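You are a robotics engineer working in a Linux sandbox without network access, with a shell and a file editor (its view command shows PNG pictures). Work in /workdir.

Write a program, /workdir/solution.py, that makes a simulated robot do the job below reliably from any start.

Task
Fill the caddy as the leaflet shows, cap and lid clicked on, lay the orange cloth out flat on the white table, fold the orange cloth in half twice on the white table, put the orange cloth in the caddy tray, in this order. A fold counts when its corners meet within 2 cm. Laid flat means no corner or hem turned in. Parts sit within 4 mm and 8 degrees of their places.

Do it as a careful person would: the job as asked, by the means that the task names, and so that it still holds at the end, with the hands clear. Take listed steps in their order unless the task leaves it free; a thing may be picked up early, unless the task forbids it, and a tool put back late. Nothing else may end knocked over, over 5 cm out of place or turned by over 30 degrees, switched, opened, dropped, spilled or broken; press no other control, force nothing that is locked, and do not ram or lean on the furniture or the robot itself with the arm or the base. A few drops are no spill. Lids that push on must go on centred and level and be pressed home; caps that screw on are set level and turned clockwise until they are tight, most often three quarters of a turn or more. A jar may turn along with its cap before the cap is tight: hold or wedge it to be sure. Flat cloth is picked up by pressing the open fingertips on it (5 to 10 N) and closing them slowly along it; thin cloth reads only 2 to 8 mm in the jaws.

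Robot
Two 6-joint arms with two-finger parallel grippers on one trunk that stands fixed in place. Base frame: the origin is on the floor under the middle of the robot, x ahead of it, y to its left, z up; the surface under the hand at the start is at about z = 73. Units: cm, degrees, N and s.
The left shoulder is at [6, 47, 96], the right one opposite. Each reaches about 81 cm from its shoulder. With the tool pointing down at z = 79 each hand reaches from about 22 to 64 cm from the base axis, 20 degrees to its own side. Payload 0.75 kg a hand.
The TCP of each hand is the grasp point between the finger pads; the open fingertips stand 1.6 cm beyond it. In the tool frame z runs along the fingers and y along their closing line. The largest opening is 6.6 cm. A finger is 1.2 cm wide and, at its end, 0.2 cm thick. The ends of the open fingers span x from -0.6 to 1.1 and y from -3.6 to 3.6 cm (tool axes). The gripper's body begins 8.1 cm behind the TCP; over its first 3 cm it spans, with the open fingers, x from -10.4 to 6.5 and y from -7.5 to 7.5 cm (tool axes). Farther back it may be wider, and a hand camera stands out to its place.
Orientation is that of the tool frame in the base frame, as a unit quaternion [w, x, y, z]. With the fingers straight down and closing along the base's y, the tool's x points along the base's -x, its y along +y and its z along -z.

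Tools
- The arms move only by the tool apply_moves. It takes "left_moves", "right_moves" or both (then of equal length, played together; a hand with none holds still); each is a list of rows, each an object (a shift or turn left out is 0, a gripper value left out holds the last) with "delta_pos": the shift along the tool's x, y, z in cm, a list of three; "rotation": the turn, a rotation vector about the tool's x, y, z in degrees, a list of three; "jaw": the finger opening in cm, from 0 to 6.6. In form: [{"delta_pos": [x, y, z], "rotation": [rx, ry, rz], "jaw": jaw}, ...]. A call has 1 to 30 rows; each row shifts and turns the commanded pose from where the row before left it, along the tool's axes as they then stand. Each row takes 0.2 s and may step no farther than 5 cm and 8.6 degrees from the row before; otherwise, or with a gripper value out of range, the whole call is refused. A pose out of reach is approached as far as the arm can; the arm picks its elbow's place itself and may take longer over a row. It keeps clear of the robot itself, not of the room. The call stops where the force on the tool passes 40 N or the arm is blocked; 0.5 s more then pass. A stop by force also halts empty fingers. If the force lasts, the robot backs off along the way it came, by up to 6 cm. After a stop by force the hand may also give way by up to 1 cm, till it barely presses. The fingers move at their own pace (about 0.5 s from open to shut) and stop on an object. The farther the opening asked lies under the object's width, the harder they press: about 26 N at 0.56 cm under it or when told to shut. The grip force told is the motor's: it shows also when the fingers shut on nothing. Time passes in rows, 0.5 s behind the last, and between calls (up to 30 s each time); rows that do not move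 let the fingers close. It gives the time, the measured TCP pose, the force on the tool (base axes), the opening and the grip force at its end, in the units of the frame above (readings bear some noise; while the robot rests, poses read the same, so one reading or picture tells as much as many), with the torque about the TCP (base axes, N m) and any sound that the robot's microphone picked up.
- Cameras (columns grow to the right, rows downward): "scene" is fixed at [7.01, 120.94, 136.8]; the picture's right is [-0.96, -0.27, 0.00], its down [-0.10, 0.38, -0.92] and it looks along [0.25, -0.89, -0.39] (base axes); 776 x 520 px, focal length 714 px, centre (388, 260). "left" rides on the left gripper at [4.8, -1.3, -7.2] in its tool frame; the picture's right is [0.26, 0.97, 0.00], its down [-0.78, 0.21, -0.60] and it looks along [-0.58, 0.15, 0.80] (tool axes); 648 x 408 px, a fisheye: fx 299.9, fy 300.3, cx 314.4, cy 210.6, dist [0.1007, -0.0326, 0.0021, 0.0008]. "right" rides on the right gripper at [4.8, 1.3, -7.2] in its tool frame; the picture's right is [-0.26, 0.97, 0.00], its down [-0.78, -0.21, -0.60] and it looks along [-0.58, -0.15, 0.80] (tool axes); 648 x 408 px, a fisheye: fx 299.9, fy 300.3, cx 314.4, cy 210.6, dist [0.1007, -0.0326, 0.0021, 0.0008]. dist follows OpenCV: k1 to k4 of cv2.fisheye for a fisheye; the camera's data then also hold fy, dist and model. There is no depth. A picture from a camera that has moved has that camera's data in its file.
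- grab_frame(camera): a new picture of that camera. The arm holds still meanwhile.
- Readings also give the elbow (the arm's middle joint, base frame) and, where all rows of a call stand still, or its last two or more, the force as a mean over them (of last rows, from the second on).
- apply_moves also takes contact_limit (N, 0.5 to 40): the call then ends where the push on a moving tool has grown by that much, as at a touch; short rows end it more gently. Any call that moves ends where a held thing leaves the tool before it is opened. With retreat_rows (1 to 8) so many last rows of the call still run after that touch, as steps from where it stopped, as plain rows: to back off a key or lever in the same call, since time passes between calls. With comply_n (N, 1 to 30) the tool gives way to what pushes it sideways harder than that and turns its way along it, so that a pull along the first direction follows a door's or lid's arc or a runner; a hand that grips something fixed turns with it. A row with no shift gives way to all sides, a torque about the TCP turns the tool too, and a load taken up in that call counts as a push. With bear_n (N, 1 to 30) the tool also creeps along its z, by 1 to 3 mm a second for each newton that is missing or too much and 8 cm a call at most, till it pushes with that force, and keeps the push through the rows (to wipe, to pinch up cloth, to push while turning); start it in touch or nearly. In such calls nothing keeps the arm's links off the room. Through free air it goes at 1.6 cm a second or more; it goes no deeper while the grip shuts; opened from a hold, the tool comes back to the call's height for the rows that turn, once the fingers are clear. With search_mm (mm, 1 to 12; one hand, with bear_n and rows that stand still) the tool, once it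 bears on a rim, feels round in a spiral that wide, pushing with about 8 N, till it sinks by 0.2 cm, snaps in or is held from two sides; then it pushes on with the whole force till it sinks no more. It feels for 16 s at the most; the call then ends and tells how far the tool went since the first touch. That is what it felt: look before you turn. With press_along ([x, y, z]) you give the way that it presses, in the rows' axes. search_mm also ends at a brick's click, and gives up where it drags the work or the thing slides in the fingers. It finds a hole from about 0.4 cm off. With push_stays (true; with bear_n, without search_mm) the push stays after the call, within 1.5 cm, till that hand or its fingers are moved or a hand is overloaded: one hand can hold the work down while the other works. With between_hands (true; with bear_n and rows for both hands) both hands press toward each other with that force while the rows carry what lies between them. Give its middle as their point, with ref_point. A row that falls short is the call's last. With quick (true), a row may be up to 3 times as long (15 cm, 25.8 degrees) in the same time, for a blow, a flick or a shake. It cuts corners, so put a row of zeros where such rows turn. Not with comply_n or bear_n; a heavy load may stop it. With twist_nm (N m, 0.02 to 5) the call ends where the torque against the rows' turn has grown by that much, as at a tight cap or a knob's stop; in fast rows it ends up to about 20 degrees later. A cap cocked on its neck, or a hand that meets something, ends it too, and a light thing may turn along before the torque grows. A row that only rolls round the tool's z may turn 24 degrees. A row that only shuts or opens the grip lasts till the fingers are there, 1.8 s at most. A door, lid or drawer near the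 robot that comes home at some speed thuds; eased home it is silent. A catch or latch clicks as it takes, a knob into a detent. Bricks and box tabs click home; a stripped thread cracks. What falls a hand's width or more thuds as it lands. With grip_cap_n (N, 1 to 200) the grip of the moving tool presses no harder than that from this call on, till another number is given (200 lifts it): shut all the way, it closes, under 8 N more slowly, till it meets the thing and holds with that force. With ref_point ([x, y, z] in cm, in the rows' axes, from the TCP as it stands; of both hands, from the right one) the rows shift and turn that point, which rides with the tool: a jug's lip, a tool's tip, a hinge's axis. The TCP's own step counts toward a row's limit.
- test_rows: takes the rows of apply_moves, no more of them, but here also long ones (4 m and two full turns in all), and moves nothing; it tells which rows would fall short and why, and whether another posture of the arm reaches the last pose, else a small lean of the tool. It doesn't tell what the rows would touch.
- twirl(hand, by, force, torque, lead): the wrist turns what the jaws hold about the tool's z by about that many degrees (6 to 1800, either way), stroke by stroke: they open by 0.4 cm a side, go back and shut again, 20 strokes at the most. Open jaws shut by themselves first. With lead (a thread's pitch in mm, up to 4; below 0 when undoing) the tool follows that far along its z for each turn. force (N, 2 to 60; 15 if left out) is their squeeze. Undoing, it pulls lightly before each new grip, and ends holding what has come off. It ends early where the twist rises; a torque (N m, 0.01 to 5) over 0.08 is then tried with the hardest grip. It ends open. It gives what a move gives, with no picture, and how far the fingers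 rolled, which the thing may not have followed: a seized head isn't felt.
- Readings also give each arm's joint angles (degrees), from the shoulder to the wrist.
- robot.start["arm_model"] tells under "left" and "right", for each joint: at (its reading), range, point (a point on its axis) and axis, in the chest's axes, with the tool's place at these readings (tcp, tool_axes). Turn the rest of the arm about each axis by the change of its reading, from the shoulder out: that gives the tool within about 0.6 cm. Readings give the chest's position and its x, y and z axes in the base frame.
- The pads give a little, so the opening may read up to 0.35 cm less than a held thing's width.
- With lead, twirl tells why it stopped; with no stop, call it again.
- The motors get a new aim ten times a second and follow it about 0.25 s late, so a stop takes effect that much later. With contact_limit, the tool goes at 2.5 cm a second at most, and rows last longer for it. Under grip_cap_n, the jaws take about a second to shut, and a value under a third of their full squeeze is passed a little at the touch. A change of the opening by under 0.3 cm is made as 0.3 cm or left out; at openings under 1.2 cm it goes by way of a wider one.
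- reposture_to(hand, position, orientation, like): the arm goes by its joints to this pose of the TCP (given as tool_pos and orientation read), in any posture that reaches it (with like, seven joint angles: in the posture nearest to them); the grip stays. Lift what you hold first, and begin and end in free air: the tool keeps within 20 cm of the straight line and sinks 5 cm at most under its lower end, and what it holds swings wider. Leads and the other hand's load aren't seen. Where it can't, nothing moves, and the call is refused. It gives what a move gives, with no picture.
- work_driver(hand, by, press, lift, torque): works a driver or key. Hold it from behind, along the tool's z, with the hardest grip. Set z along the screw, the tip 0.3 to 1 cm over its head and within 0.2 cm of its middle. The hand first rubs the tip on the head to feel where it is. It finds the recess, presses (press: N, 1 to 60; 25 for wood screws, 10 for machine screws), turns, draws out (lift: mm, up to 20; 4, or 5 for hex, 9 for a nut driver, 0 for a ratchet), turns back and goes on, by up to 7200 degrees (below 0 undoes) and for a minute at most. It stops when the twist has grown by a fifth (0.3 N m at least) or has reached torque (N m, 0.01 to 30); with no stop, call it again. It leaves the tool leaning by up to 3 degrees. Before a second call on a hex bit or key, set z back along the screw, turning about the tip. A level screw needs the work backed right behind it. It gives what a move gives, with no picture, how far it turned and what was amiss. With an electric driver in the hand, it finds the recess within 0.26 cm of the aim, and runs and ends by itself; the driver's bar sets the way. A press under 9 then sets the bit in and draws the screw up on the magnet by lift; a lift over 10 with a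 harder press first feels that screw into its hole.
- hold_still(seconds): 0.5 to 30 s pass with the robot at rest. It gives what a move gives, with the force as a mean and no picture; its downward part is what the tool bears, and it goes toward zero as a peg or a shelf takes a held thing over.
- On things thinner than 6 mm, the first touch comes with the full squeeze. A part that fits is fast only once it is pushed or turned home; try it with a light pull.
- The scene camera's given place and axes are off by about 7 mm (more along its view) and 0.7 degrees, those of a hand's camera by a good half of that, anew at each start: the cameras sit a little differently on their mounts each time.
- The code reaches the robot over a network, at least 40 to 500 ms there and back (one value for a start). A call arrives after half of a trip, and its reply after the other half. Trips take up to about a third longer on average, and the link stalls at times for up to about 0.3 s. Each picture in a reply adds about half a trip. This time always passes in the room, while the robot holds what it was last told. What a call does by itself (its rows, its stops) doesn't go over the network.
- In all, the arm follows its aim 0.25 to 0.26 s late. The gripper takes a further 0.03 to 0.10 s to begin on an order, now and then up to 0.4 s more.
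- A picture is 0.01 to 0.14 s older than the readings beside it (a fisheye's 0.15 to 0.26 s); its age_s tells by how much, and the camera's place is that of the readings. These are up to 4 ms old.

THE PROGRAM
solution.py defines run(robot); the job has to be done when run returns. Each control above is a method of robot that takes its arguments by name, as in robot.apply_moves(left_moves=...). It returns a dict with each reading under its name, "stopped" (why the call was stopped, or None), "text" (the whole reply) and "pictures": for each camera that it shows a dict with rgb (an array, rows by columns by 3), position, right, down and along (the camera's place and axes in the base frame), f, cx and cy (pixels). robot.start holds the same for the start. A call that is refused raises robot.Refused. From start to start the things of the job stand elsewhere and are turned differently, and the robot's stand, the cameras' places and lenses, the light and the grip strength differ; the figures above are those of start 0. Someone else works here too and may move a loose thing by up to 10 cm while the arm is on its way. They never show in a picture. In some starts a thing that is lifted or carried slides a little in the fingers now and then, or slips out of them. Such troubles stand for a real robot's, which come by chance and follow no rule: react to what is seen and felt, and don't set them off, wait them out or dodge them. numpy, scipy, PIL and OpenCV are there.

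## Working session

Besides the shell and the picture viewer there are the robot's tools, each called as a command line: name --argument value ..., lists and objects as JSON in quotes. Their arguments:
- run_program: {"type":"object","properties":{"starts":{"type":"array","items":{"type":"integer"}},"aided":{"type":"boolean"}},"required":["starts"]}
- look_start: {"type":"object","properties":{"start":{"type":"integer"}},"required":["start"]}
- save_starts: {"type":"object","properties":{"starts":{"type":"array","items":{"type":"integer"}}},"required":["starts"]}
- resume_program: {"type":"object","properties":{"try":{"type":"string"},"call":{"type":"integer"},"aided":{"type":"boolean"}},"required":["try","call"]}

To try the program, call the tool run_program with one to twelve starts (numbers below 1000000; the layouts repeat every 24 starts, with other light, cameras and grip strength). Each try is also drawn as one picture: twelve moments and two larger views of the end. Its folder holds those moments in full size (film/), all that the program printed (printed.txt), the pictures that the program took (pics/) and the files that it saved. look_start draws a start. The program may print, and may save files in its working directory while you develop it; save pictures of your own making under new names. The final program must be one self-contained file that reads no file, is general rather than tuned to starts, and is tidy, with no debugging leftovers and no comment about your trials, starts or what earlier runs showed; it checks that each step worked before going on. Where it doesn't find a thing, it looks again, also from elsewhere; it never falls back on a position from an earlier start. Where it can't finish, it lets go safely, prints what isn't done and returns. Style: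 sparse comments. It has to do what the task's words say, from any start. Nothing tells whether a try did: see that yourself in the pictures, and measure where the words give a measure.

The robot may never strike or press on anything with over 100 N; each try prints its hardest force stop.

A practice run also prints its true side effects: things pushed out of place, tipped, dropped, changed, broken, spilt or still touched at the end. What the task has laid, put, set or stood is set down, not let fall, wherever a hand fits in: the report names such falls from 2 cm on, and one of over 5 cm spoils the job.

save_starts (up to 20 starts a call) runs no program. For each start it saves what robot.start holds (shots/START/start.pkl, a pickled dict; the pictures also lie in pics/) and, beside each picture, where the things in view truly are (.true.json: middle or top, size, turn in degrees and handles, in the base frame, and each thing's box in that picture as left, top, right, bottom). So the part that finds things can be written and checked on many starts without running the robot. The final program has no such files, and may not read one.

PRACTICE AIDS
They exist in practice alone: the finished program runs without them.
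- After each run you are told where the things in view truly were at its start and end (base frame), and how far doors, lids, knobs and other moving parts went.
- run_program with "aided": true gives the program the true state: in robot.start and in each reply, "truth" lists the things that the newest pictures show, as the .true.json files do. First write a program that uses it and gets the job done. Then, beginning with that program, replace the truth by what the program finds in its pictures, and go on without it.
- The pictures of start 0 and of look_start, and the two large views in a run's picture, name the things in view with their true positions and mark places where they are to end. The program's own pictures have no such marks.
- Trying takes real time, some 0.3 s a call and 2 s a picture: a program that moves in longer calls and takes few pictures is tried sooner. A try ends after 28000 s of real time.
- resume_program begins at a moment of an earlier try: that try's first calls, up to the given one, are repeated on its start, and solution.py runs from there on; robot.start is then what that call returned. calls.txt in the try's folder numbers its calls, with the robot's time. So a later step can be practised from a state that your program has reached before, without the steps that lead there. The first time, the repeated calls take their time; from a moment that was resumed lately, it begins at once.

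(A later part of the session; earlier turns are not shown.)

View /workdir/tmp/m.png

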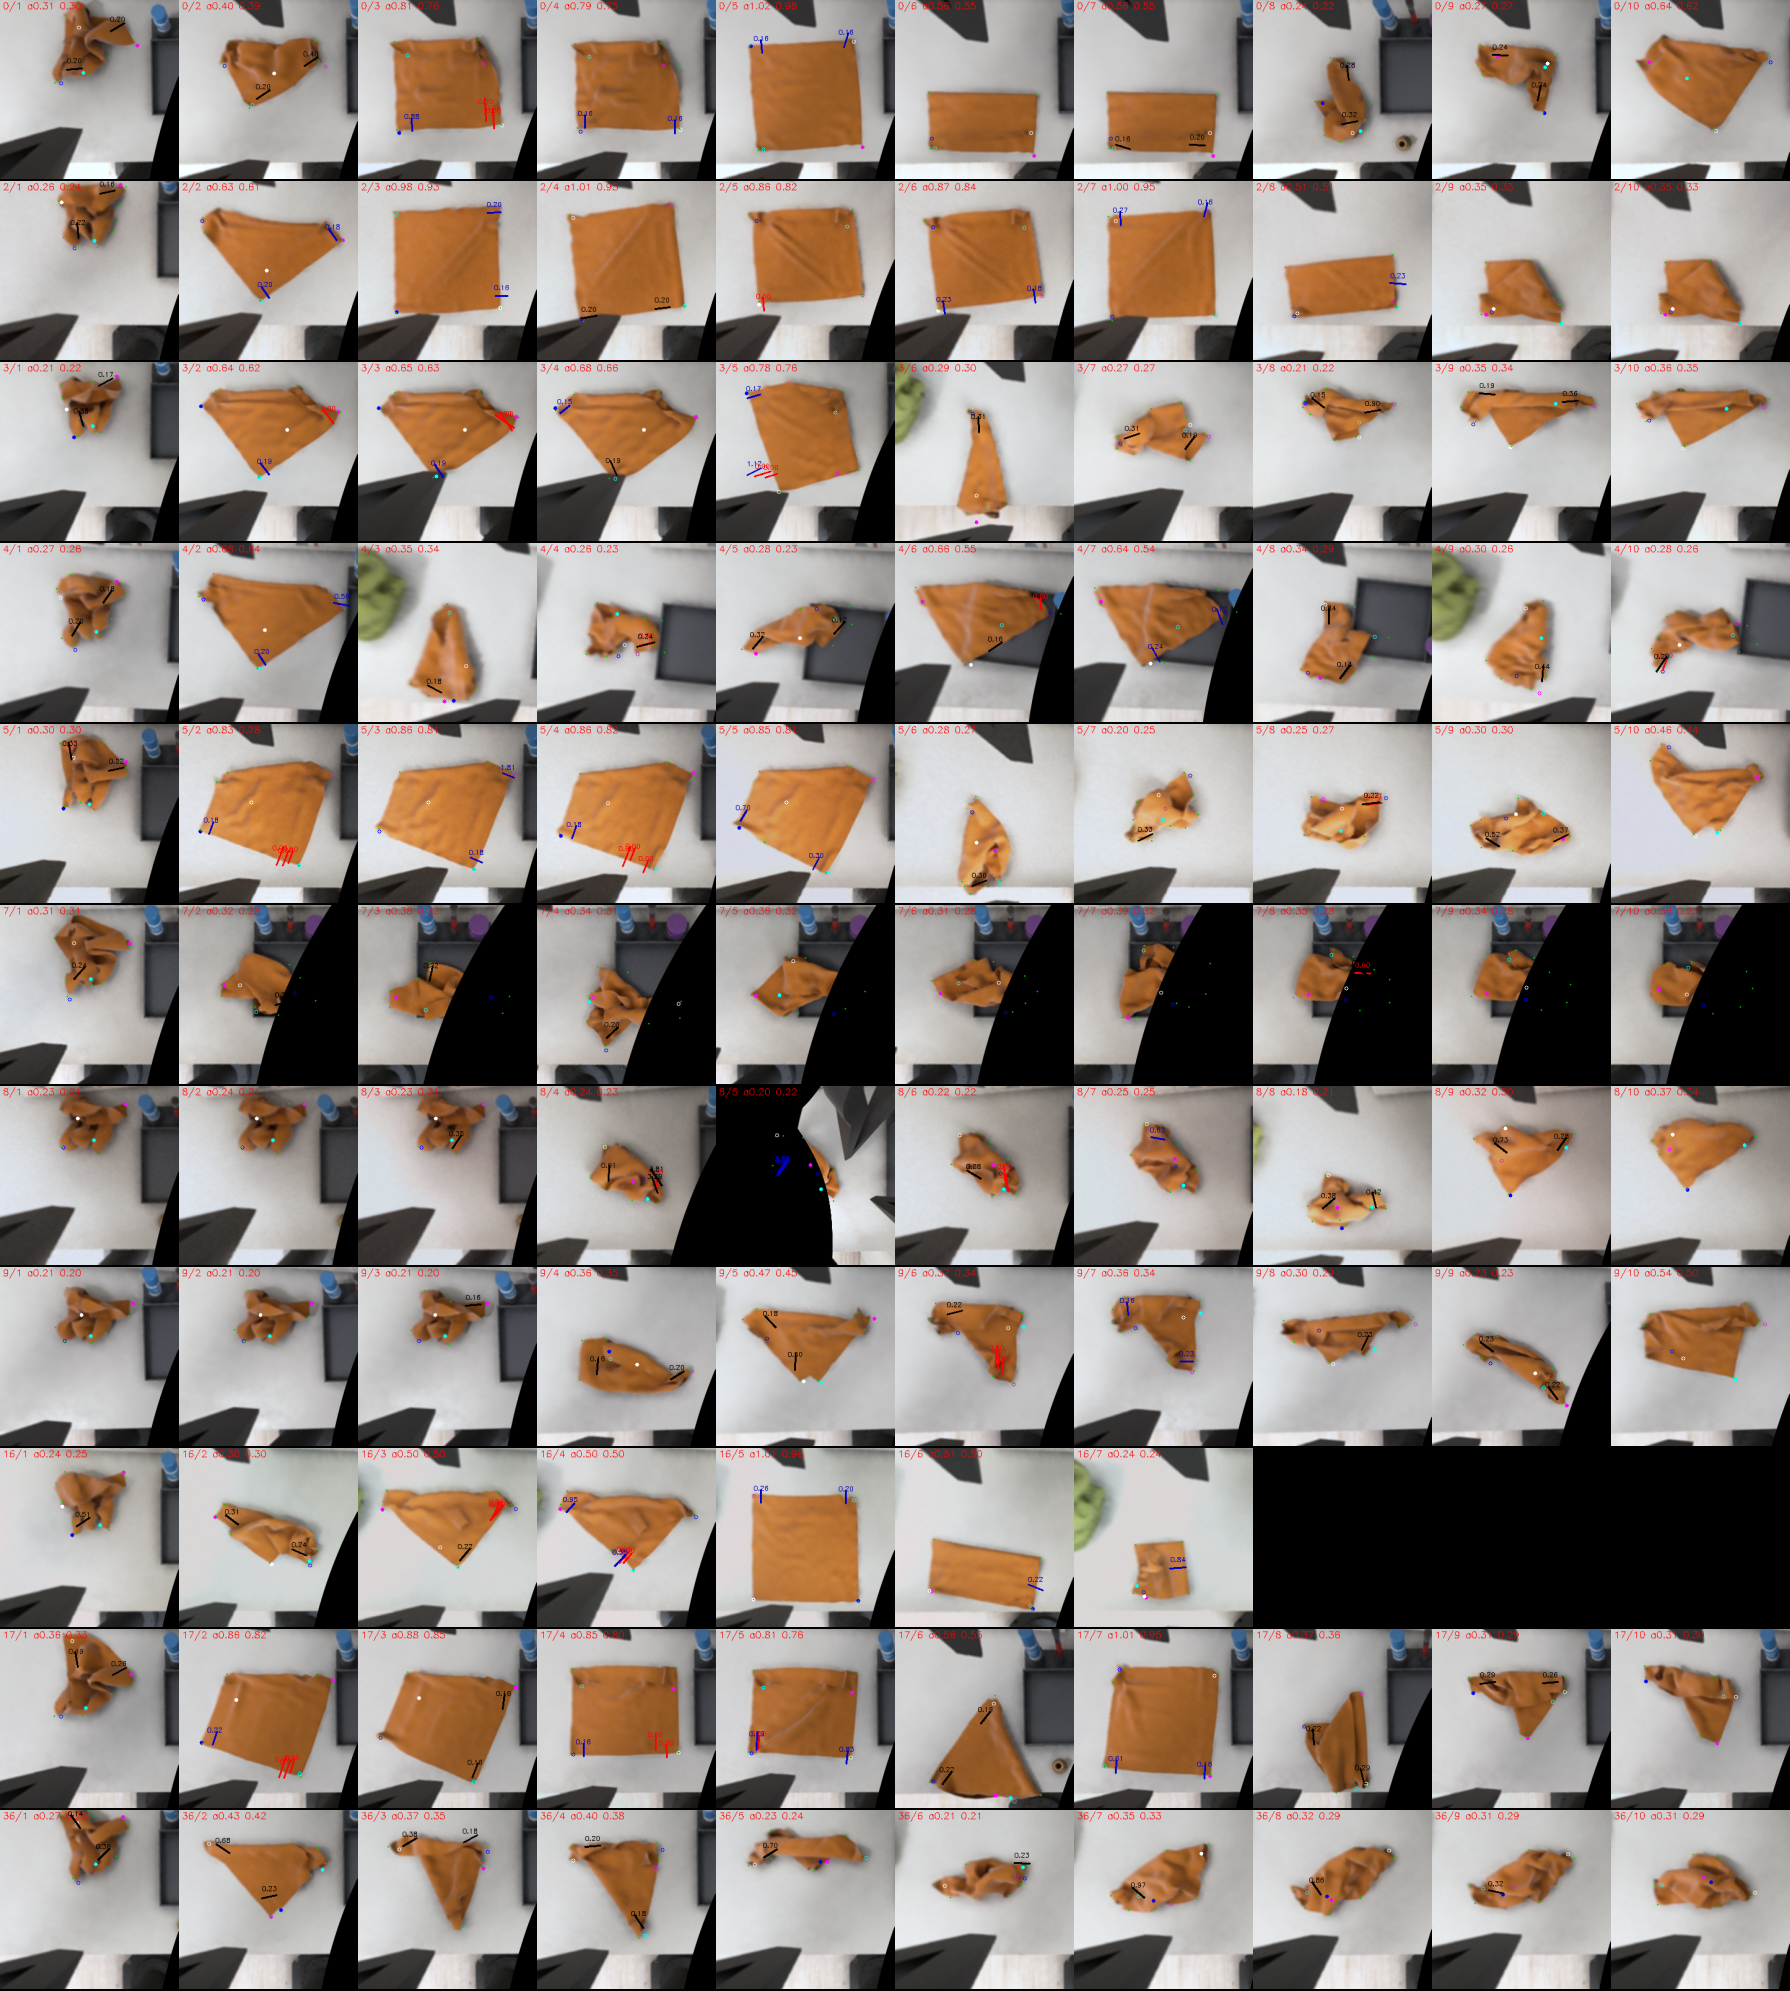

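```bash
cd /workdir && for s in 0 2 16; do echo == $s; sed -n '/ROOM/,$p' runs/033_start$s/notes.txt | grep -v '^  File\|^    [a-z^~]' | cut -c1-235 | head -62; done
```

```text
== 0
ROOM 25.2 -15.52 45.0
128 SURVEY 1 area 0.31 open 0.30 [ 44.5   8.4  74.   47.2   2.6  73.1  54.4 -11.3  73.1  58.9   3.6  75. ] [ 6.5 11.9 15.2 15.7 15.7 22.1] 
134   Pinch l 0 corner [45.9  9. ] off [ 1.  -1.3  0.3] yaw 5 skew -30 pitch 0 op 4.0 GAP 0.2
139   Pinch r 0 corner [ 54.3 -10.9] off [ 1.3 -0.2  1. ] yaw 32 skew -90 pitch 24 op 4.0 GAP 0.2
143    taut 19.04 L [ 31.9  15.  101.9] 0.20 R [ 32.1  -4.7 101.2] 0.20 | 
145    hang L [21.4 14.4 85.7] 0.20 R [21.5 -3.9 85.1] 0.20 | [18.4 17.1 86.6] [17.5 10.4 78.1] [16.4 -6.7 85.4] [26.9  4.9 73.2]
146    laid L [52.8 14.1 73.4] 0.20 R [53.3 -3.5 74. ] 0.20 | 
150 SURVEY 2 area 0.4 open 0.39 [49.  16.3 74.3 38.9  9.2 74.2 48.9 -9.8 74.5 47.1  3.5 73.2] [10.  12.3 13.  13.5 21.5 26.1] 
156   Pinch l 0 corner [38.1  9.3] off [ 0.7 -1.2  0.2] yaw 34 skew 0 pitch 0 op 4.0 GAP 0.2
161   Pinch r 0 corner [49.5 -8.8] off [1.  0.  0.7] yaw 34 skew 0 pitch 4 op 4.0 GAP 0.4
163    taut 14.05 L [ 31.9  12.4 102.8] 0.16 R [ 31.8  -2.2 102.5] 0.24 | 
165    hang L [21.4 11.6 86. ] 0.16 R [21.6 -1.5 85.4] 0.24 | [20.9 14.3 69.6] [20.4 13.9 85.7] [18.3 -1.9 85.7] [22.4 -1.8 66. ]
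166    laid L [52.7 11.7 73.9] 0.16 R [53.4 -1.1 74. ] 0.24 | 
171 SURVEY 3 area 0.81 open 0.76 [ 31.8  16.5  73.1  51.8  14.2  74.7  49.7  -5.1  74.   33.6 -10.2  73.4] [16.9 19.4 20.2 26.8 28.1 30.5] sides [26.8 22.6 21.8 22.8] diag [34.8 31.4] stray 2.6
178 STOP stopped in row 3 (left hand): the held thing left the tool; the commanded pose is now the 
179   Hem l 0 corner [32.3 16.6] off [ 0.8 -1.7  0.1] yaw -87 skew 0 pitch 0 op 3.45 depth 2.86 inset 2.63 level -0.01 GAP 0.88
185   Hem r 0 corner [34.1 -9.6] off [1.6 0.6 2.8] yaw 93 skew 0 pitch 0 op 3.55 depth 4.32 inset 1.83 level 2.54 GAP 0.0
193   Hem r 1 corner [ 33.7 -10.2] off [0.1 0.1 2.9] yaw 93 skew 0 pitch 0 op 5.25 depth 5.06 inset 2.33 level 2.73 GAP 0.0
198 STOP stopped in row 8 (right hand): the force on the tool passed its limit at 40 N (the reading
201   Hem r 2 corner [33.7 -8.2] off [2.3 1.1 2.3] yaw 93 skew 0 pitch 0 op 5.95 depth 6.79 inset 1.93 level 2.34 GAP 0.0
208 SURVEY 4 area 0.79 open 0.75 [32.  16.8 73.4 51.4 14.5 74.7 49.1 -4.6 73.8 32.6 -8.9 73.3] [17.1 19.3 19.6 25.7 27.4 30. ] 
215   Hem l 0 corner [33.  17.5] off [1.  0.2 0.1] yaw -90 skew 0 pitch 0 op 3.45 depth 3.3 inset 1.37 level 0.07 GAP 0.16
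221   Hem r 0 corner [33.1 -8.8] off [-0.5 -0.4  0.5] yaw 90 skew 0 pitch 0 op 3.5 depth 2.16 inset 1.25 level 0.42 GAP 0.16
225    taut 25.94 L [ 31.8  20.3 102.7] 0.16 R [ 31.3  -6.3 101.9] 0.16 | 
227    hang L [22.  18.6 86.2] 0.16 R [21.5 -7.  86.1] 0.16 | [21.5 19.4 85.7] [22.3 15.  59.6] [22.8 -9.3 61.4] [20.8 -6.8 87. ]
228    laid L [53.4 18.7 74.2] 0.16 R [52.6 -6.5 73.8] 0.16 | 
232 SURVEY 5 area 1.02 open 0.98 [54.1 19.  73.1 27.5 15.8 74.3 28.1 -9.7 73.1 55.3 -7.6 73.5] [25.5 26.6 26.8 27.3 36.3 38.7] sides [26.7 26.7 26.6 27.1] diag [38.2 37.6] stray 0.6
232    FLAT | 
239   Hem l 0 corner [54.5 18.9] off [ 0.6 -0.9  0.1] yaw -86 skew 0 pitch 0 op 3.35 depth 2.55 inset 1.76 level -0.05 GAP 0.16
245   Hem r 0 corner [57.3 -7.3] off [-0.4  0.5  1. ] yaw 74 skew -20 pitch 24 op 3.8 depth 3.85 inset 2.19 level 0.86 GAP 0.16
247    top L [42.  16.7 82.2] 0.16 R [43.  -6.3 81.1] 0.16 | [41.1 18.5 83.3] [28.6 16.4 74.3] [29.  -9.2 73.2] [42.4 -6.8 80.7]
249    land l target [27.3 17.2] seen (array([28.6, 16.9]), 107) L [38.6 16.5 79.5] 0.16 R [39.8 -6.6 78.8] 0.16 | [37.6 18.4 80.5] [28.6 16.4 74.3] [29.  -9.2 73.1] [39.2 -7.  78.4]
250    land r target [29.1 -9.5] seen (array([30.3, -9.7]), 79) L [38.6 16.5 79.5] 0.16 R [39.8 -6.6 78.8] 0.16 | [37.6 18.4 80.5] [28.6 16.4 74.3] [29.  -9.2 73.1] [39.2 -7.  78.4]
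252    land l target [28.6 16.9] seen (array([28.5, 16.9]), 103) L [36.5 15.7 77.7] 0.16 R [37.8 -7.2 76.6] 0.16 | [35.4 17.7 78.6] [28.6 16.4 74.3] [28.3 -9.1 73.1] [37.2 -7.6 76.2]
253    land r target [30.3 -9.7] seen (array([29.7, -9.5]), 93) L [36.5 15.7 77.7] 0.16 R [37.8 -7.2 76.6] 0.16 | [35.4 17.7 78.6] [28.6 16.4 74.3] [28.3 -9.1 73.1] [37.2 -7.6 76.2]
255 STOP right hand out of reach, approached as far as the arm can: row 5 (row 5: the arm can't take that pose from this posture;
256    down [array([31.2, 15.3, 74.2]), array([33.4, -7. , 75.1])] L [31.8 15.3 73.6] 0.16 R [33.6 -7.5 74. ] 0.16 | [31.  17.5 74.8] [28.  16.7 74.3] [26.2 -8.9 73.1] [33.  -7.9 73.6]
260 SURVEY 6 area 0.56 open 0.55 [30.3 17.5 73.3 27.8 16.7 74.3 25.8 -8.8 73.1 31.7 -8.  74.5] [ 2.8  6.1 25.  25.6 25.6 26.7] 
260    box 27.88 x 15.09 fill 0.978 | 
262 SURVEY 7 area 0.56 open 0.55 [30.3 17.5 73.3 27.8 16.7 74.3 25.8 -8.8 73.1 31.7 -8.  74.5] [ 2.8  6.1 25.  25.6 25.6 26.7] 
268   Pinch l 0 corner [27.6 17.3] off [-1.1 -0.4  0.2] yaw -17 skew -15 pitch 0 op 4.0 GAP 0.16
273   Pinch r 0 corner [26.5 -8.1] off [0.7 0.6 0.5] yaw -2 skew 0 pitch 0 op 4.0 GAP 0.2
277 STOP stopped in row 1 (left hand): the held thing left the tool; the commanded pose is now the 
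277    taut 23.91 L [ 32.4  17.3 102.5] 0.00 R [ 32.4  -6.1 101.9] 0.20 | 
286 SURVEY 8 area 0.24 open 0.22 [39.5  0.1 73.1 32.2 -9.7 73.1 49.4 -7.8 75.6 31.8 -7.6 73.3] [ 2.1 10.9 12.2 12.9 17.5 17.8] 
292   Pinch l 0 corner [51.2 -4.2] off [-0.9 -1.4  0.6] yaw -82 skew 15 pitch 32 op 4.0 GAP 0.28
297   Pinch r 0 corner [ 31.9 -10.1] off [0.6 0.8 0.7] yaw 11 skew -15 pitch 0 op 4.0 GAP 0.32
302    taut 17.22 L [ 31.2  14.2 102.2] 0.36 R [ 30.8  -3.6 102.7] 0.32 | 
304    hang L [21.2 13.6 85.5] 0.24 R [21.2 -3.  86.3] 0.32 | [20.1 -3.1 70.4] [21.4 -3.2 82.6] [23.1 11.8 80.3] [21.  -4.1 84.7]
305    laid L [52.4 13.1 73.3] 0.24 R [52.6 -2.2 74.2] 0.32 | 
310 SURVEY 9 area 0.27 open 0.27 [36.8 -2.  73.1 48.7 -2.1 73.1 51.5 10.1 73.2 49.6 -2.7 73.1] [ 1.1 11.9 12.5 12.8 12.9 19. ] 
316   Pinch l 0 corner [54.  13.6] off [-1.  -1.3  0.2] yaw -2 skew 0 pitch 4 op 4.0 GAP 0.24
321   Pinch r 0 corner [38.4 -1.8] off [0.7 0.6 0.7] yaw 77 skew 0 pitch 0 op 4.0 GAP 0.24
329    taut 25.06 L [ 31.4  18.8 102.2] 0.28 R [ 31.7  -6.9 101.8] 0.20 | 
331    hang L [21.2 17.4 86.1] 0.24 R [21.3 -6.7 85.8] 0.20 | [21.  -8.5 84.3] [21.7 10.5 76.1] [24.7 19.4 78.8] [19.8  3.5 66.3]
332    laid L [52.2 17.4 73.5] 0.24 R [52.5 -5.9 73.8] 0.20 | 
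336 SURVEY 10 area 0.64 open 0.62 [ 50.  -10.1  73.5  45.9  11.4  73.1  50.   21.3  73.1  32.3   4.   74.5] [10.7 15.5 21.9 22.7 24.8 31.4] 
Traceback (most recent call last):
<run_path>.Enough

== 2
ROOM 29.95 -20.8 38.7
131 SURVEY 1 area 0.26 open 0.24 [ 48.7   0.8  73.7  50.6  -4.4  73.1  65.1 -11.   73.1  60.6   4.2  73.1] [ 5.6 12.4 13.2 15.9 15.9 20.2] 
137   Pinch l 0 corner [49.1  0.8] off [ 0.6 -0.8  0.8] yaw 93 skew -45 pitch -34 op 4.0 GAP 0.22
142   Pinch r 0 corner [ 64.6 -12.8] off [0.7 0.7 0.8] yaw 12 skew 15 pitch 34 op 4.0 GAP 0.16
153    taut 29.26 L [ 36.6  20.4 101.3] 0.20 R [ 36.5  -9.4 100.8] 0.18 | 
155    hang L [26.2 19.9 85.4] 0.20 R [26.1 -8.8 85. ] 0.16 | [25.  20.4 84.3] [24.5  7.2 67. ] [ 25.8 -10.6  80.7] [26.9  5.2 71.6]
156    laid L [54.9 18.9 73.5] 0.20 R [55.1 -8.4 73.6] 0.18 | 
160 SURVEY 2 area 0.63 open 0.61 [ 55.7  23.1  73.4  35.1   7.9  73.3  50.8 -13.3  73.1  43.    6.4  73.1] [ 8.  21.  21.2 25.6 26.4 36.7] 
167   Hem l 0 corner [35.1  8.2] off [ 0.6 -0.5  0.3] yaw -54 skew 0 pitch 0 op 3.4 depth 2.55 inset 1.91 level 0.2 GAP 0.2
173 STOP stopped in row 3 (right hand): the held thing left the tool; the commanded pose is now the
174   Hem r 0 corner [ 50.8 -13.8] off [2.  1.1 0.2] yaw 126 skew 0 pitch 0 op 3.45 depth 2.91 inset 1.56 level 0.07 GAP 0.18
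177    taut 24.31 L [ 36.6  17.9 103.4] 0.20 R [ 36.4  -6.9 101.3] 0.16 | 
179    hang L [26.6 17.2 87.3] 0.20 R [26.2 -6.6 85.5] 0.16 | [25.5 20.9 63.4] [26.5 18.5 87.3] [26.7 -7.3 87.6] [27.  -4.3 61. ]
180    laid L [56.4 16.8 75.2] 0.20 R [55.9 -6.3 73.5] 0.16 | 
185 SURVEY 3 area 0.98 open 0.93 [32.2 19.  73.1 57.3 19.1 74.3 59.4 -7.4 73.7 33.4 -7.7 73.1] [25.1 26.  26.6 26.7 35.9 37.9] sides [26.8 26.2 26.9 25.9] diag [36.7 38.1] stray 1.1
192 STOP left hand out of reach, approached as far as the arm can: row 2 (row 2: joint 2 at its end (1 is at the shoulder); short
193 STOP left hand out of reach, approached as far as the arm can: row 3 (row 3: joint 2 at its end (1 is at the shoulder); short
194   Hem l 0 corner [33.5 -7.7] off [ 1.2 -1.2  0.6] yaw 1 skew 0 pitch 22 op 3.3 depth 1.87 inset 2.47 level 0.47 GAP 0.16
200   Hem r 0 corner [59.9 -7.5] off [0.1 1.2 0.5] yaw 181 skew 0 pitch -24 op 3.5 depth 2.31 inset 2.38 level 0.35 GAP 0.2
203    taut 22.5 L [ 36.3  17.1 102.1] 0.14 R [ 35.8  -6.  101.4] 0.18 | 
205    hang L [25.8 17.  86.1] 0.14 R [25.9 -5.5 84.8] 0.18 | [25.8 20.  61.1] [26.9 -4.4 60.3] [25.6 -7.  83.6] [25.7 18.  87.3]
206    laid L [55.  16.6 73.4] 0.14 R [56.1 -4.6 73.9] 0.18 | 
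211 SURVEY 4 area 1.01 open 0.95 [30.4 17.6 73.5 33.9 -9.  73.1 59.9 -5.8 74.4 56.6 19.7 74.3] [25.7 26.2 26.3 26.8 36.6 37.7] sides [26.2 26.7 26.9 27.8] diag [37.9 38.2] stray 1.1
217   Pinch l 0 corner [30.2 18. ] off [-1.1  0.5  0.3] yaw 9 skew 0 pitch 0 op 4.0 GAP 0.2
222   Pinch r 0 corner [31.7 -6.7] off [0.2 0.4 0.2] yaw 9 skew 0 pitch 0 op 4.0 GAP 0.2
225    taut 19.71 L [ 36.4  15.5 102.3] 0.20 R [ 36.2  -4.8 101.7] 0.20 | 
227    hang L [25.8 15.6 86.8] 0.18 R [26.1 -4.3 86.1] 0.20 | [27.5 15.6 88.1] [24.9 -4.7 84.7] [27.4 -8.7 63.7] [28.4 17.2 63.4]
228    laid L [54.7 15.4 73.4] 0.18 R [55.9 -4.  74. ] 0.20 | 
232 SURVEY 5 area 0.86 open 0.82 [ 55.8  15.6  75.5  54.4  -7.7  73.4  36.6 -11.7  73.4  34.2  14.9  73.1] [18.2 21.7 23.4 26.7 30.3 33.4] sides [26.8 22.1 26.7 22.7] diag [35.9 33.8] stray 1.0
239   Hem l 0 corner [35.4 14.8] off [-1.1  0.4  0.3] yaw -86 skew 0 pitch 0 op 3.55 depth 0.36 inset 0.74 level 0.2 GAP 0.0
242    no plan left inf | 
245 SURVEY 6 area 0.87 open 0.84 [ 54.2  16.3  75.4  54.   -7.3  73.3  36.4 -11.9  73.5  32.5  14.9  73.1] [18.2 21.9 23.7 27.1 30.9 33.4] sides [27.  21.9 27.1 23.2] diag [36.  34.4] stray 1.1
252   Hem l 0 corner [32.8 15. ] off [-0.2  0.   0.3] yaw -82 skew 0 pitch 0 op 3.5 depth 1.91 inset 1.24 level 0.17 GAP 0.23
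258   Hem r 0 corner [ 35.9 -11.8] off [0.  0.5 0.2] yaw 98 skew 0 pitch 0 op 3.45 depth 2.29 inset 1.53 level 0.03 GAP 0.18
261    taut 23.89 L [ 36.4  17.7 102.4] 0.20 R [ 36.1  -6.8 101.7] 0.18 | 
263    hang L [25.7 17.6 86.7] 0.20 R [26.  -6.3 86. ] 0.18 | [26.3 19.4 62.4] [27.8 -5.6 61.1] [26.5 -7.3 86.2] [25.7 17.9 86.6]
264    laid L [54.8 17.4 73.4] 0.20 R [55.6 -5.9 73.9] 0.18 | 
269 SURVEY 7 area 1.0 open 0.95 [30.9 18.3 73.9 31.3 -8.6 73.3 58.3 -6.6 73.8 55.8 17.3 74. ] [24.  24.9 26.9 27.1 35.7 37. ] sides [26.5 26.7 26.3 26.9] diag [37.3 37.9] stray 0.7
269    FLAT | 
276   Hem l 0 corner [58.  17.5] off [ 0.4 -0.3  0.4] yaw -87 skew 0 pitch 2 op 3.5 depth 3.52 inset 0.84 level 0.28 GAP 0.27
282   Hem r 0 corner [58.5 -8.4] off [1.2 1.  0.6] yaw 73 skew -20 pitch 26 op 3.6 depth 2.22 inset 2.41 level 0.42 GAP 0.16
284    top L [43.4 17.4 82. ] 0.23 R [44.5 -5.9 81.6] 0.16 | [31.5 18.2 74. ] [33.3 -8.3 73.3] [45.  -6.3 81.5] [43.4 17.2 82.3]
286    land l target [30.1 18.2] seen (array([31.1, 18.5]), 93) L [40.  17.6 79.6] 0.23 R [40.8 -5.8 79. ] 0.16 | [31.5 18.2 74. ] [33.3 -8.3 73.3] [41.3 -6.2 78.9] [39.9 17.3 80. ]
287    land r target [31.5 -8.2] seen (array([33.1, -8.2]), 92) L [40.  17.6 79.6] 0.23 R [40.8 -5.8 79. ] 0.16 | [31.5 18.2 74. ] [33.3 -8.3 73.3] [41.3 -6.2 78.9] [39.9 17.3 80. ]
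289    land l target [31.1 18.5] seen (array([30.6, 18.6]), 91) L [37.6 17.9 77.4] 0.23 R [39.  -5.4 77.2] 0.16 | [31.3 18.3 74.1] [33.4 -8.1 73.3] [39.5 -5.9 77.1] [37.5 17.6 77.7]
290    land r target [33.1 -8.2] seen (array([33.2, -8. ]), 91) L [37.6 17.9 77.4] 0.23 R [39.  -5.4 77.2] 0.16 | [31.3 18.3 74.1] [33.4 -8.1 73.3] [39.4 -6.  77. ] [37.4 17.6 77.7]
291 STOP right hand out of reach, approached as far as the arm can: row 3 (row 3: the arm can't take that pose from this posture;
292 STOP right hand out of reach, approached as far as the arm can: row 7 (row 7: the arm can't take that pose from this posture;
293    down [array([34.2, 18. , 74.5]), array([35.3, -5.5, 74.6])] L [36.  16.6 76.9] 0.23 R [37.8 -5.1 76.4] 0.16 | [31.2 18.4 74.1] [33.4 -8.  73.3] [38.2 -5.6 76.2] [35.8 16.3 77.2]
295 STOP right hand out of reach, approached as far as the arm can: row 1 (row 1: the arm can't take that pose from this posture;
297 SURVEY 8 area 0.51 open 0.51 [31.1 18.5 74.1 33.4 -8.1 73.3 34.8 -7.1 74.8 31.9 17.7 74.2] [ 1.1  2.3 25.  25.9 25.9 26.7] 
297    box 27.88 x 13.66 fill 0.973 | 
305 STOP left hand out of reach, approached as far as the arm can: row 6 (row 6: joint 2 at its end (1 is at the shoulder); short
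306   Hem l 0 corner [34.3 -8.2] off [ 1.1 -1.7  0.7] yaw -5 skew -10 pitch 26 op 4.25 depth 2.12 inset 5.31 level 0.46 GAP 0.23
308    top L [37.   6.6 82.7] 0.16 | [32.1 17.1 74.1] [32.  -5.3 73.4] [32.1  7.8 82.3] [32.9 16.4 74.2]
310    land l target [30.7 19.5] seen None L [36.4 10.3 80.1] 0.16 | [32.1 17.1 74.1] [32.7 -5.  73.1] [31.6 11.3 79.6] [32.9 16.4 74.2]
312    land l target [30.7 19.5] seen None L [35.9 13.9 77.7] 0.16 | [32.1 17.1 74.1] [32.6 -3.2 73.6] [31.1 14.7 76.9] [32.9 16.4 74.2]
315    down [array([36.2, 17.9, 74.7])] L [36.  17.9 74.6] 0.16 | [32.2 17.6 74. ] [29.5 -0.2 73.1] [31.2 19.2 74.9] [33.1 17.3 73.2]
320 SURVEY 9 area 0.35 open 0.33 [32.2 17.6 73.9 29.4 -0.3 73.1 31.6 19.1 73.1 33.  17.2 73.2] [ 1.1  1.8  2.4 17.9 18.1 19.5] 
320    box 21.01 x 15.22 fill 0.790 | 
323 SURVEY 10 area 0.35 open 0.33 [32.2 17.6 73.9 29.4 -0.3 73.1 31.6 19.1 73.1 33.  17.2 73.2] [ 1.1  1.8  2.4 17.9 18.1 19.5] 
Traceback (most recent call last):
== 16
ROOM 24.7 -30.86 29.14
120 SURVEY 1 area 0.24 open 0.25 [ 43.6  -7.6  73.1  46.2 -14.8  73.1  59.7 -20.9  73.1  50.9  -5.   73.1] [ 7.7  7.7 10.9 14.8 18.2 20.9] 
  SHAKE
127   Pinch r 0 corner [43.9 -8.2] off [0.5 0.3 0.6] yaw 33 skew -30 pitch 0 op 4.0 GAP 0.51
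132 SURVEY 2 area 0.3 open 0.30 [ 35.8 -11.7  74.   36.8 -11.6  73.1  48.2  12.7  73.1  36.1  -1.8  73.2] [ 1.3  9.8  9.9 18.9 26.8 27.4] 
138   Pinch l 0 corner [48.2 12.4] off [ 0.1 -1.1  0.2] yaw -35 skew 0 pitch 0 op 4.0 GAP 0.31
143   Pinch r 0 corner [ 36.2 -10.9] off [0.5 0.3 0.6] yaw -23 skew 0 pitch 0 op 4.0 GAP 0.24
150    taut 28.59 L [ 31.3  20.2 102.3] 0.29 R [ 31.  -9. 102.] 0.29 | 
152    hang L [20.9 19.5 86.1] 0.26 R [20.7 -8.5 86.1] 0.24 | [ 18.2 -10.3  86.2] [19.8  3.8 68.9] [19.  21.  86.1] [20.5  8.5 74.4]
153    laid L [51.1 18.9 73.3] 0.26 R [51.6 -8.5 73.8] 0.22 | 
157 SURVEY 3 area 0.5 open 0.50 [ 50.4 -11.7  74.2  35.2   3.2  73.3  50.1  22.7  73.1  40.4   7.9  73.3] [ 7.  17.7 21.3 22.  24.5 34.4] 
163   Pinch l 0 corner [35.   3.1] off [ 0.3 -0.9  0. ] yaw 50 skew 0 pitch 0 op 4.0 GAP 0.22
168   Pinch r 0 corner [50.7 -9.8] off [ 0.6 -0.   2.9] yaw 65 skew 15 pitch 4 op 4.0 GAP 0.0
175   Pinch r 1 corner [50.7 -9.8] off [ 0.8 -0.   3. ] yaw 50 skew 0 pitch 2 op 4.5 GAP 0.0
182   Pinch r 2 corner [50.7 -9.8] off [1.  0.1 3. ] yaw 50 skew 0 pitch 2 op 5.0 GAP 0.0
188 SURVEY 4 area 0.5 open 0.50 [ 48.3 -11.9  74.3  34.5   4.2  73.1  50.3  23.1  73.1  39.4   7.8  73.6] [ 6.1 18.8 21.2 21.6 24.6 35.1] 
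195   Hem l 0 corner [50.5 23.3] off [ 0.8 -0.9  0.1] yaw -132 skew 0 pitch 0 op 3.1 depth 2.82 inset 2.11 level 0.01 GAP 0.95
201   Hem r 0 corner [34.5  3.9] off [1.1 0.8 1.3] yaw 48 skew 0 pitch 6 op 3.1 depth 2.86 inset 3.16 level 1.29 GAP 0.0
209   Hem r 1 corner [34.5  4.6] off [0.3 0.6 0.9] yaw 48 skew 0 pitch 10 op 3.8 depth 3.14 inset 3.7 level 0.82 GAP 0.0
217   Hem r 2 corner [33.8  4.8] off [-0.2  0.8  0.7] yaw 48 skew 0 pitch 12 op 4.0 depth 3.8 inset 3.61 level 0.63 GAP 0.35
222    taut 23.3 L [ 31.   17.4 102.3] 0.18 R [ 30.9  -6.5 101.1] 0.15 | 
224    hang L [20.9 17.  86. ] 0.18 R [20.9 -6.  85.1] 0.15 | [22.1 -9.1 58.8] [18.3 -7.7 84.1] [21.1 16.5 87.4] [21.3 16.7 60. ]
225    laid L [52.1 16.5 73.5] 0.33 R [52.6 -6.  73.6] 0.15 | 
230 SURVEY 5 area 1.01 open 0.96 [ 26.6 -10.7  73.1  52.6  -9.5  75.   53.7  16.2  73.6  26.9  16.4  73.1] [25.8 26.1 26.8 27.1 36.5 38.2] sides [27.  26.7 26.4 27.1] diag [38.6 37.1] stray 0.7
230    FLAT | 
237   Hem l 0 corner [53.8 16.6] off [ 0.9 -0.3  0.1] yaw -91 skew 0 pitch 0 op 3.35 depth 2.67 inset 1.72 level -0.02 GAP 0.26
243   Hem r 0 corner [52.3 -9.8] off [0.8 0.8 0.6] yaw 89 skew 0 pitch 10 op 3.35 depth 1.46 inset 1.77 level 0.38 GAP 0.2
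245    top L [40.2 14.5 82.3] 0.20 R [39.6 -8.7 83.1] 0.18 | [ 27.3 -10.4  73.1] [39.2 -8.4 85.2] [40.2 15.6 83.2] [28.8 16.5 73.2]
247    land l target [27.  16.4] seen (array([28.7, 16.5]), 92) L [36.8 14.4 79.7] 0.20 R [36.2 -8.9 80.2] 0.18 | [ 27.1 -10.4  73.1] [35.5 -8.7 82.2] [36.7 15.4 80.6] [28.8 16.4 73.2]
248    land r target [ 26.5 -10.7] seen (array([ 27.2, -10.3]), 91) L [36.8 14.4 79.7] 0.20 R [36.2 -8.9 80.2] 0.18 | [ 27.1 -10.4  73.1] [35.5 -8.7 82.2] [36.7 15.4 80.6] [28.8 16.4 73.2]
250    land l target [28.7 16.5] seen (array([28.7, 16.5]), 92) L [35.3 14.3 77.9] 0.20 R [33.5 -8.4 78.2] 0.18 | [ 27.1 -10.4  73.1] [32.7 -8.3 80.2] [35.2 15.4 78.8] [28.8 16.4 73.2]
251    land r target [ 27.2 -10.3] seen (array([ 27.2, -10.1]), 91) L [35.3 14.3 77.9] 0.20 R [33.5 -8.4 78.2] 0.18 | [ 27.1 -10.4  73.1] [32.7 -8.3 80.2] [35.2 15.4 78.8] [28.8 16.4 73.2]
254    down [array([31.3, 14.7, 74.2]), array([28.7, -8.4, 74.6])] L [31.2 14.6 74. ] 0.20 R [28.7 -8.8 73.6] 0.18 | [ 25.4 -10.1  73.1] [28.3 -8.8 75.7] [31.  15.6 74.9] [29.  16.3 73.2]
256 STOP left hand out of reach, approached as far as the arm can: row 3 (row 3: the arm would meet the robot's body; short by 0.
258 SURVEY 6 area 0.51 open 0.50 [ 24.5 -10.5  73.1  25.3  -9.9  73.8  29.1  15.7  73.4  29.2  16.2  73.2] [ 0.5  1.2 25.9 26.4 26.6 27.1] 
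258    box 28.25 x 13.55 fill 0.964 | 
266   Hem l 0 corner [ 24.4 -10.6] off [ 0.4 -0.9  0.1] yaw -20 skew -10 pitch 16 op 3.9 depth 3.3 inset 5.21 level -0.17 GAP 0.22
268    top L [31.6  2.6 80.6] 0.22 | [28.   1.  82.2] [28.7  2.9 83.5] [28.1 12.7 73.3] [28.5 13.5 73.2]
270    land l target [29.1 17.5] seen None L [32.1  6.  78.2] 0.22 | [28.5  4.4 79.8] [29.2  6.4 81.1] [28.1 12.7 73.3] [28.5 13.5 73.1]
272    land l target [29.1 17.5] seen None L [32.7  9.  76. ] 0.22 | [29.2  7.3 77.9] [30.   9.6 79.1] [28.1 12.7 73.3] [28.5 13.5 73.1]
275    down [array([33.7, 13.3, 74. ])] L [33.3 12.7 73.5] 0.22 | [30.1 11.5 76.5] [31.1 13.7 76.9] [27.8 14.3 73.3] [28.  14.8 73.1]
279 SURVEY 7 area 0.24 open 0.24 [28.8 18.1 76.1 30.5 19.9 73.1 27.5 17.5 73.1 27.7 17.9 73.1] [0.4 3.2 3.3 3.4 3.8 3.9] 
279    box 14.11 x 14.34 fill 0.865 | 
289   Hem r 0 corner [29.5  6.1] off [0.3 1.4 0.9] yaw 4 skew 0 pitch 22 op 4.05 depth 3.73 inset 5.8 level 0.44 GAP 0.84
290    stow up R [35.1  7.6 73.9] 0.79 | 
291    stow R [ 44.2 -16.2  76.6] 0.77 | 
292    stow R [ 44.1 -31.   77.7] 0.77 | 
293    stow R [ 44.2 -38.8  77.3] 0.77 | 
294    stow R [ 43.6 -43.4  74.1] 0.77 | 
Traceback (most recent call last):
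KeyError: 'time'
```

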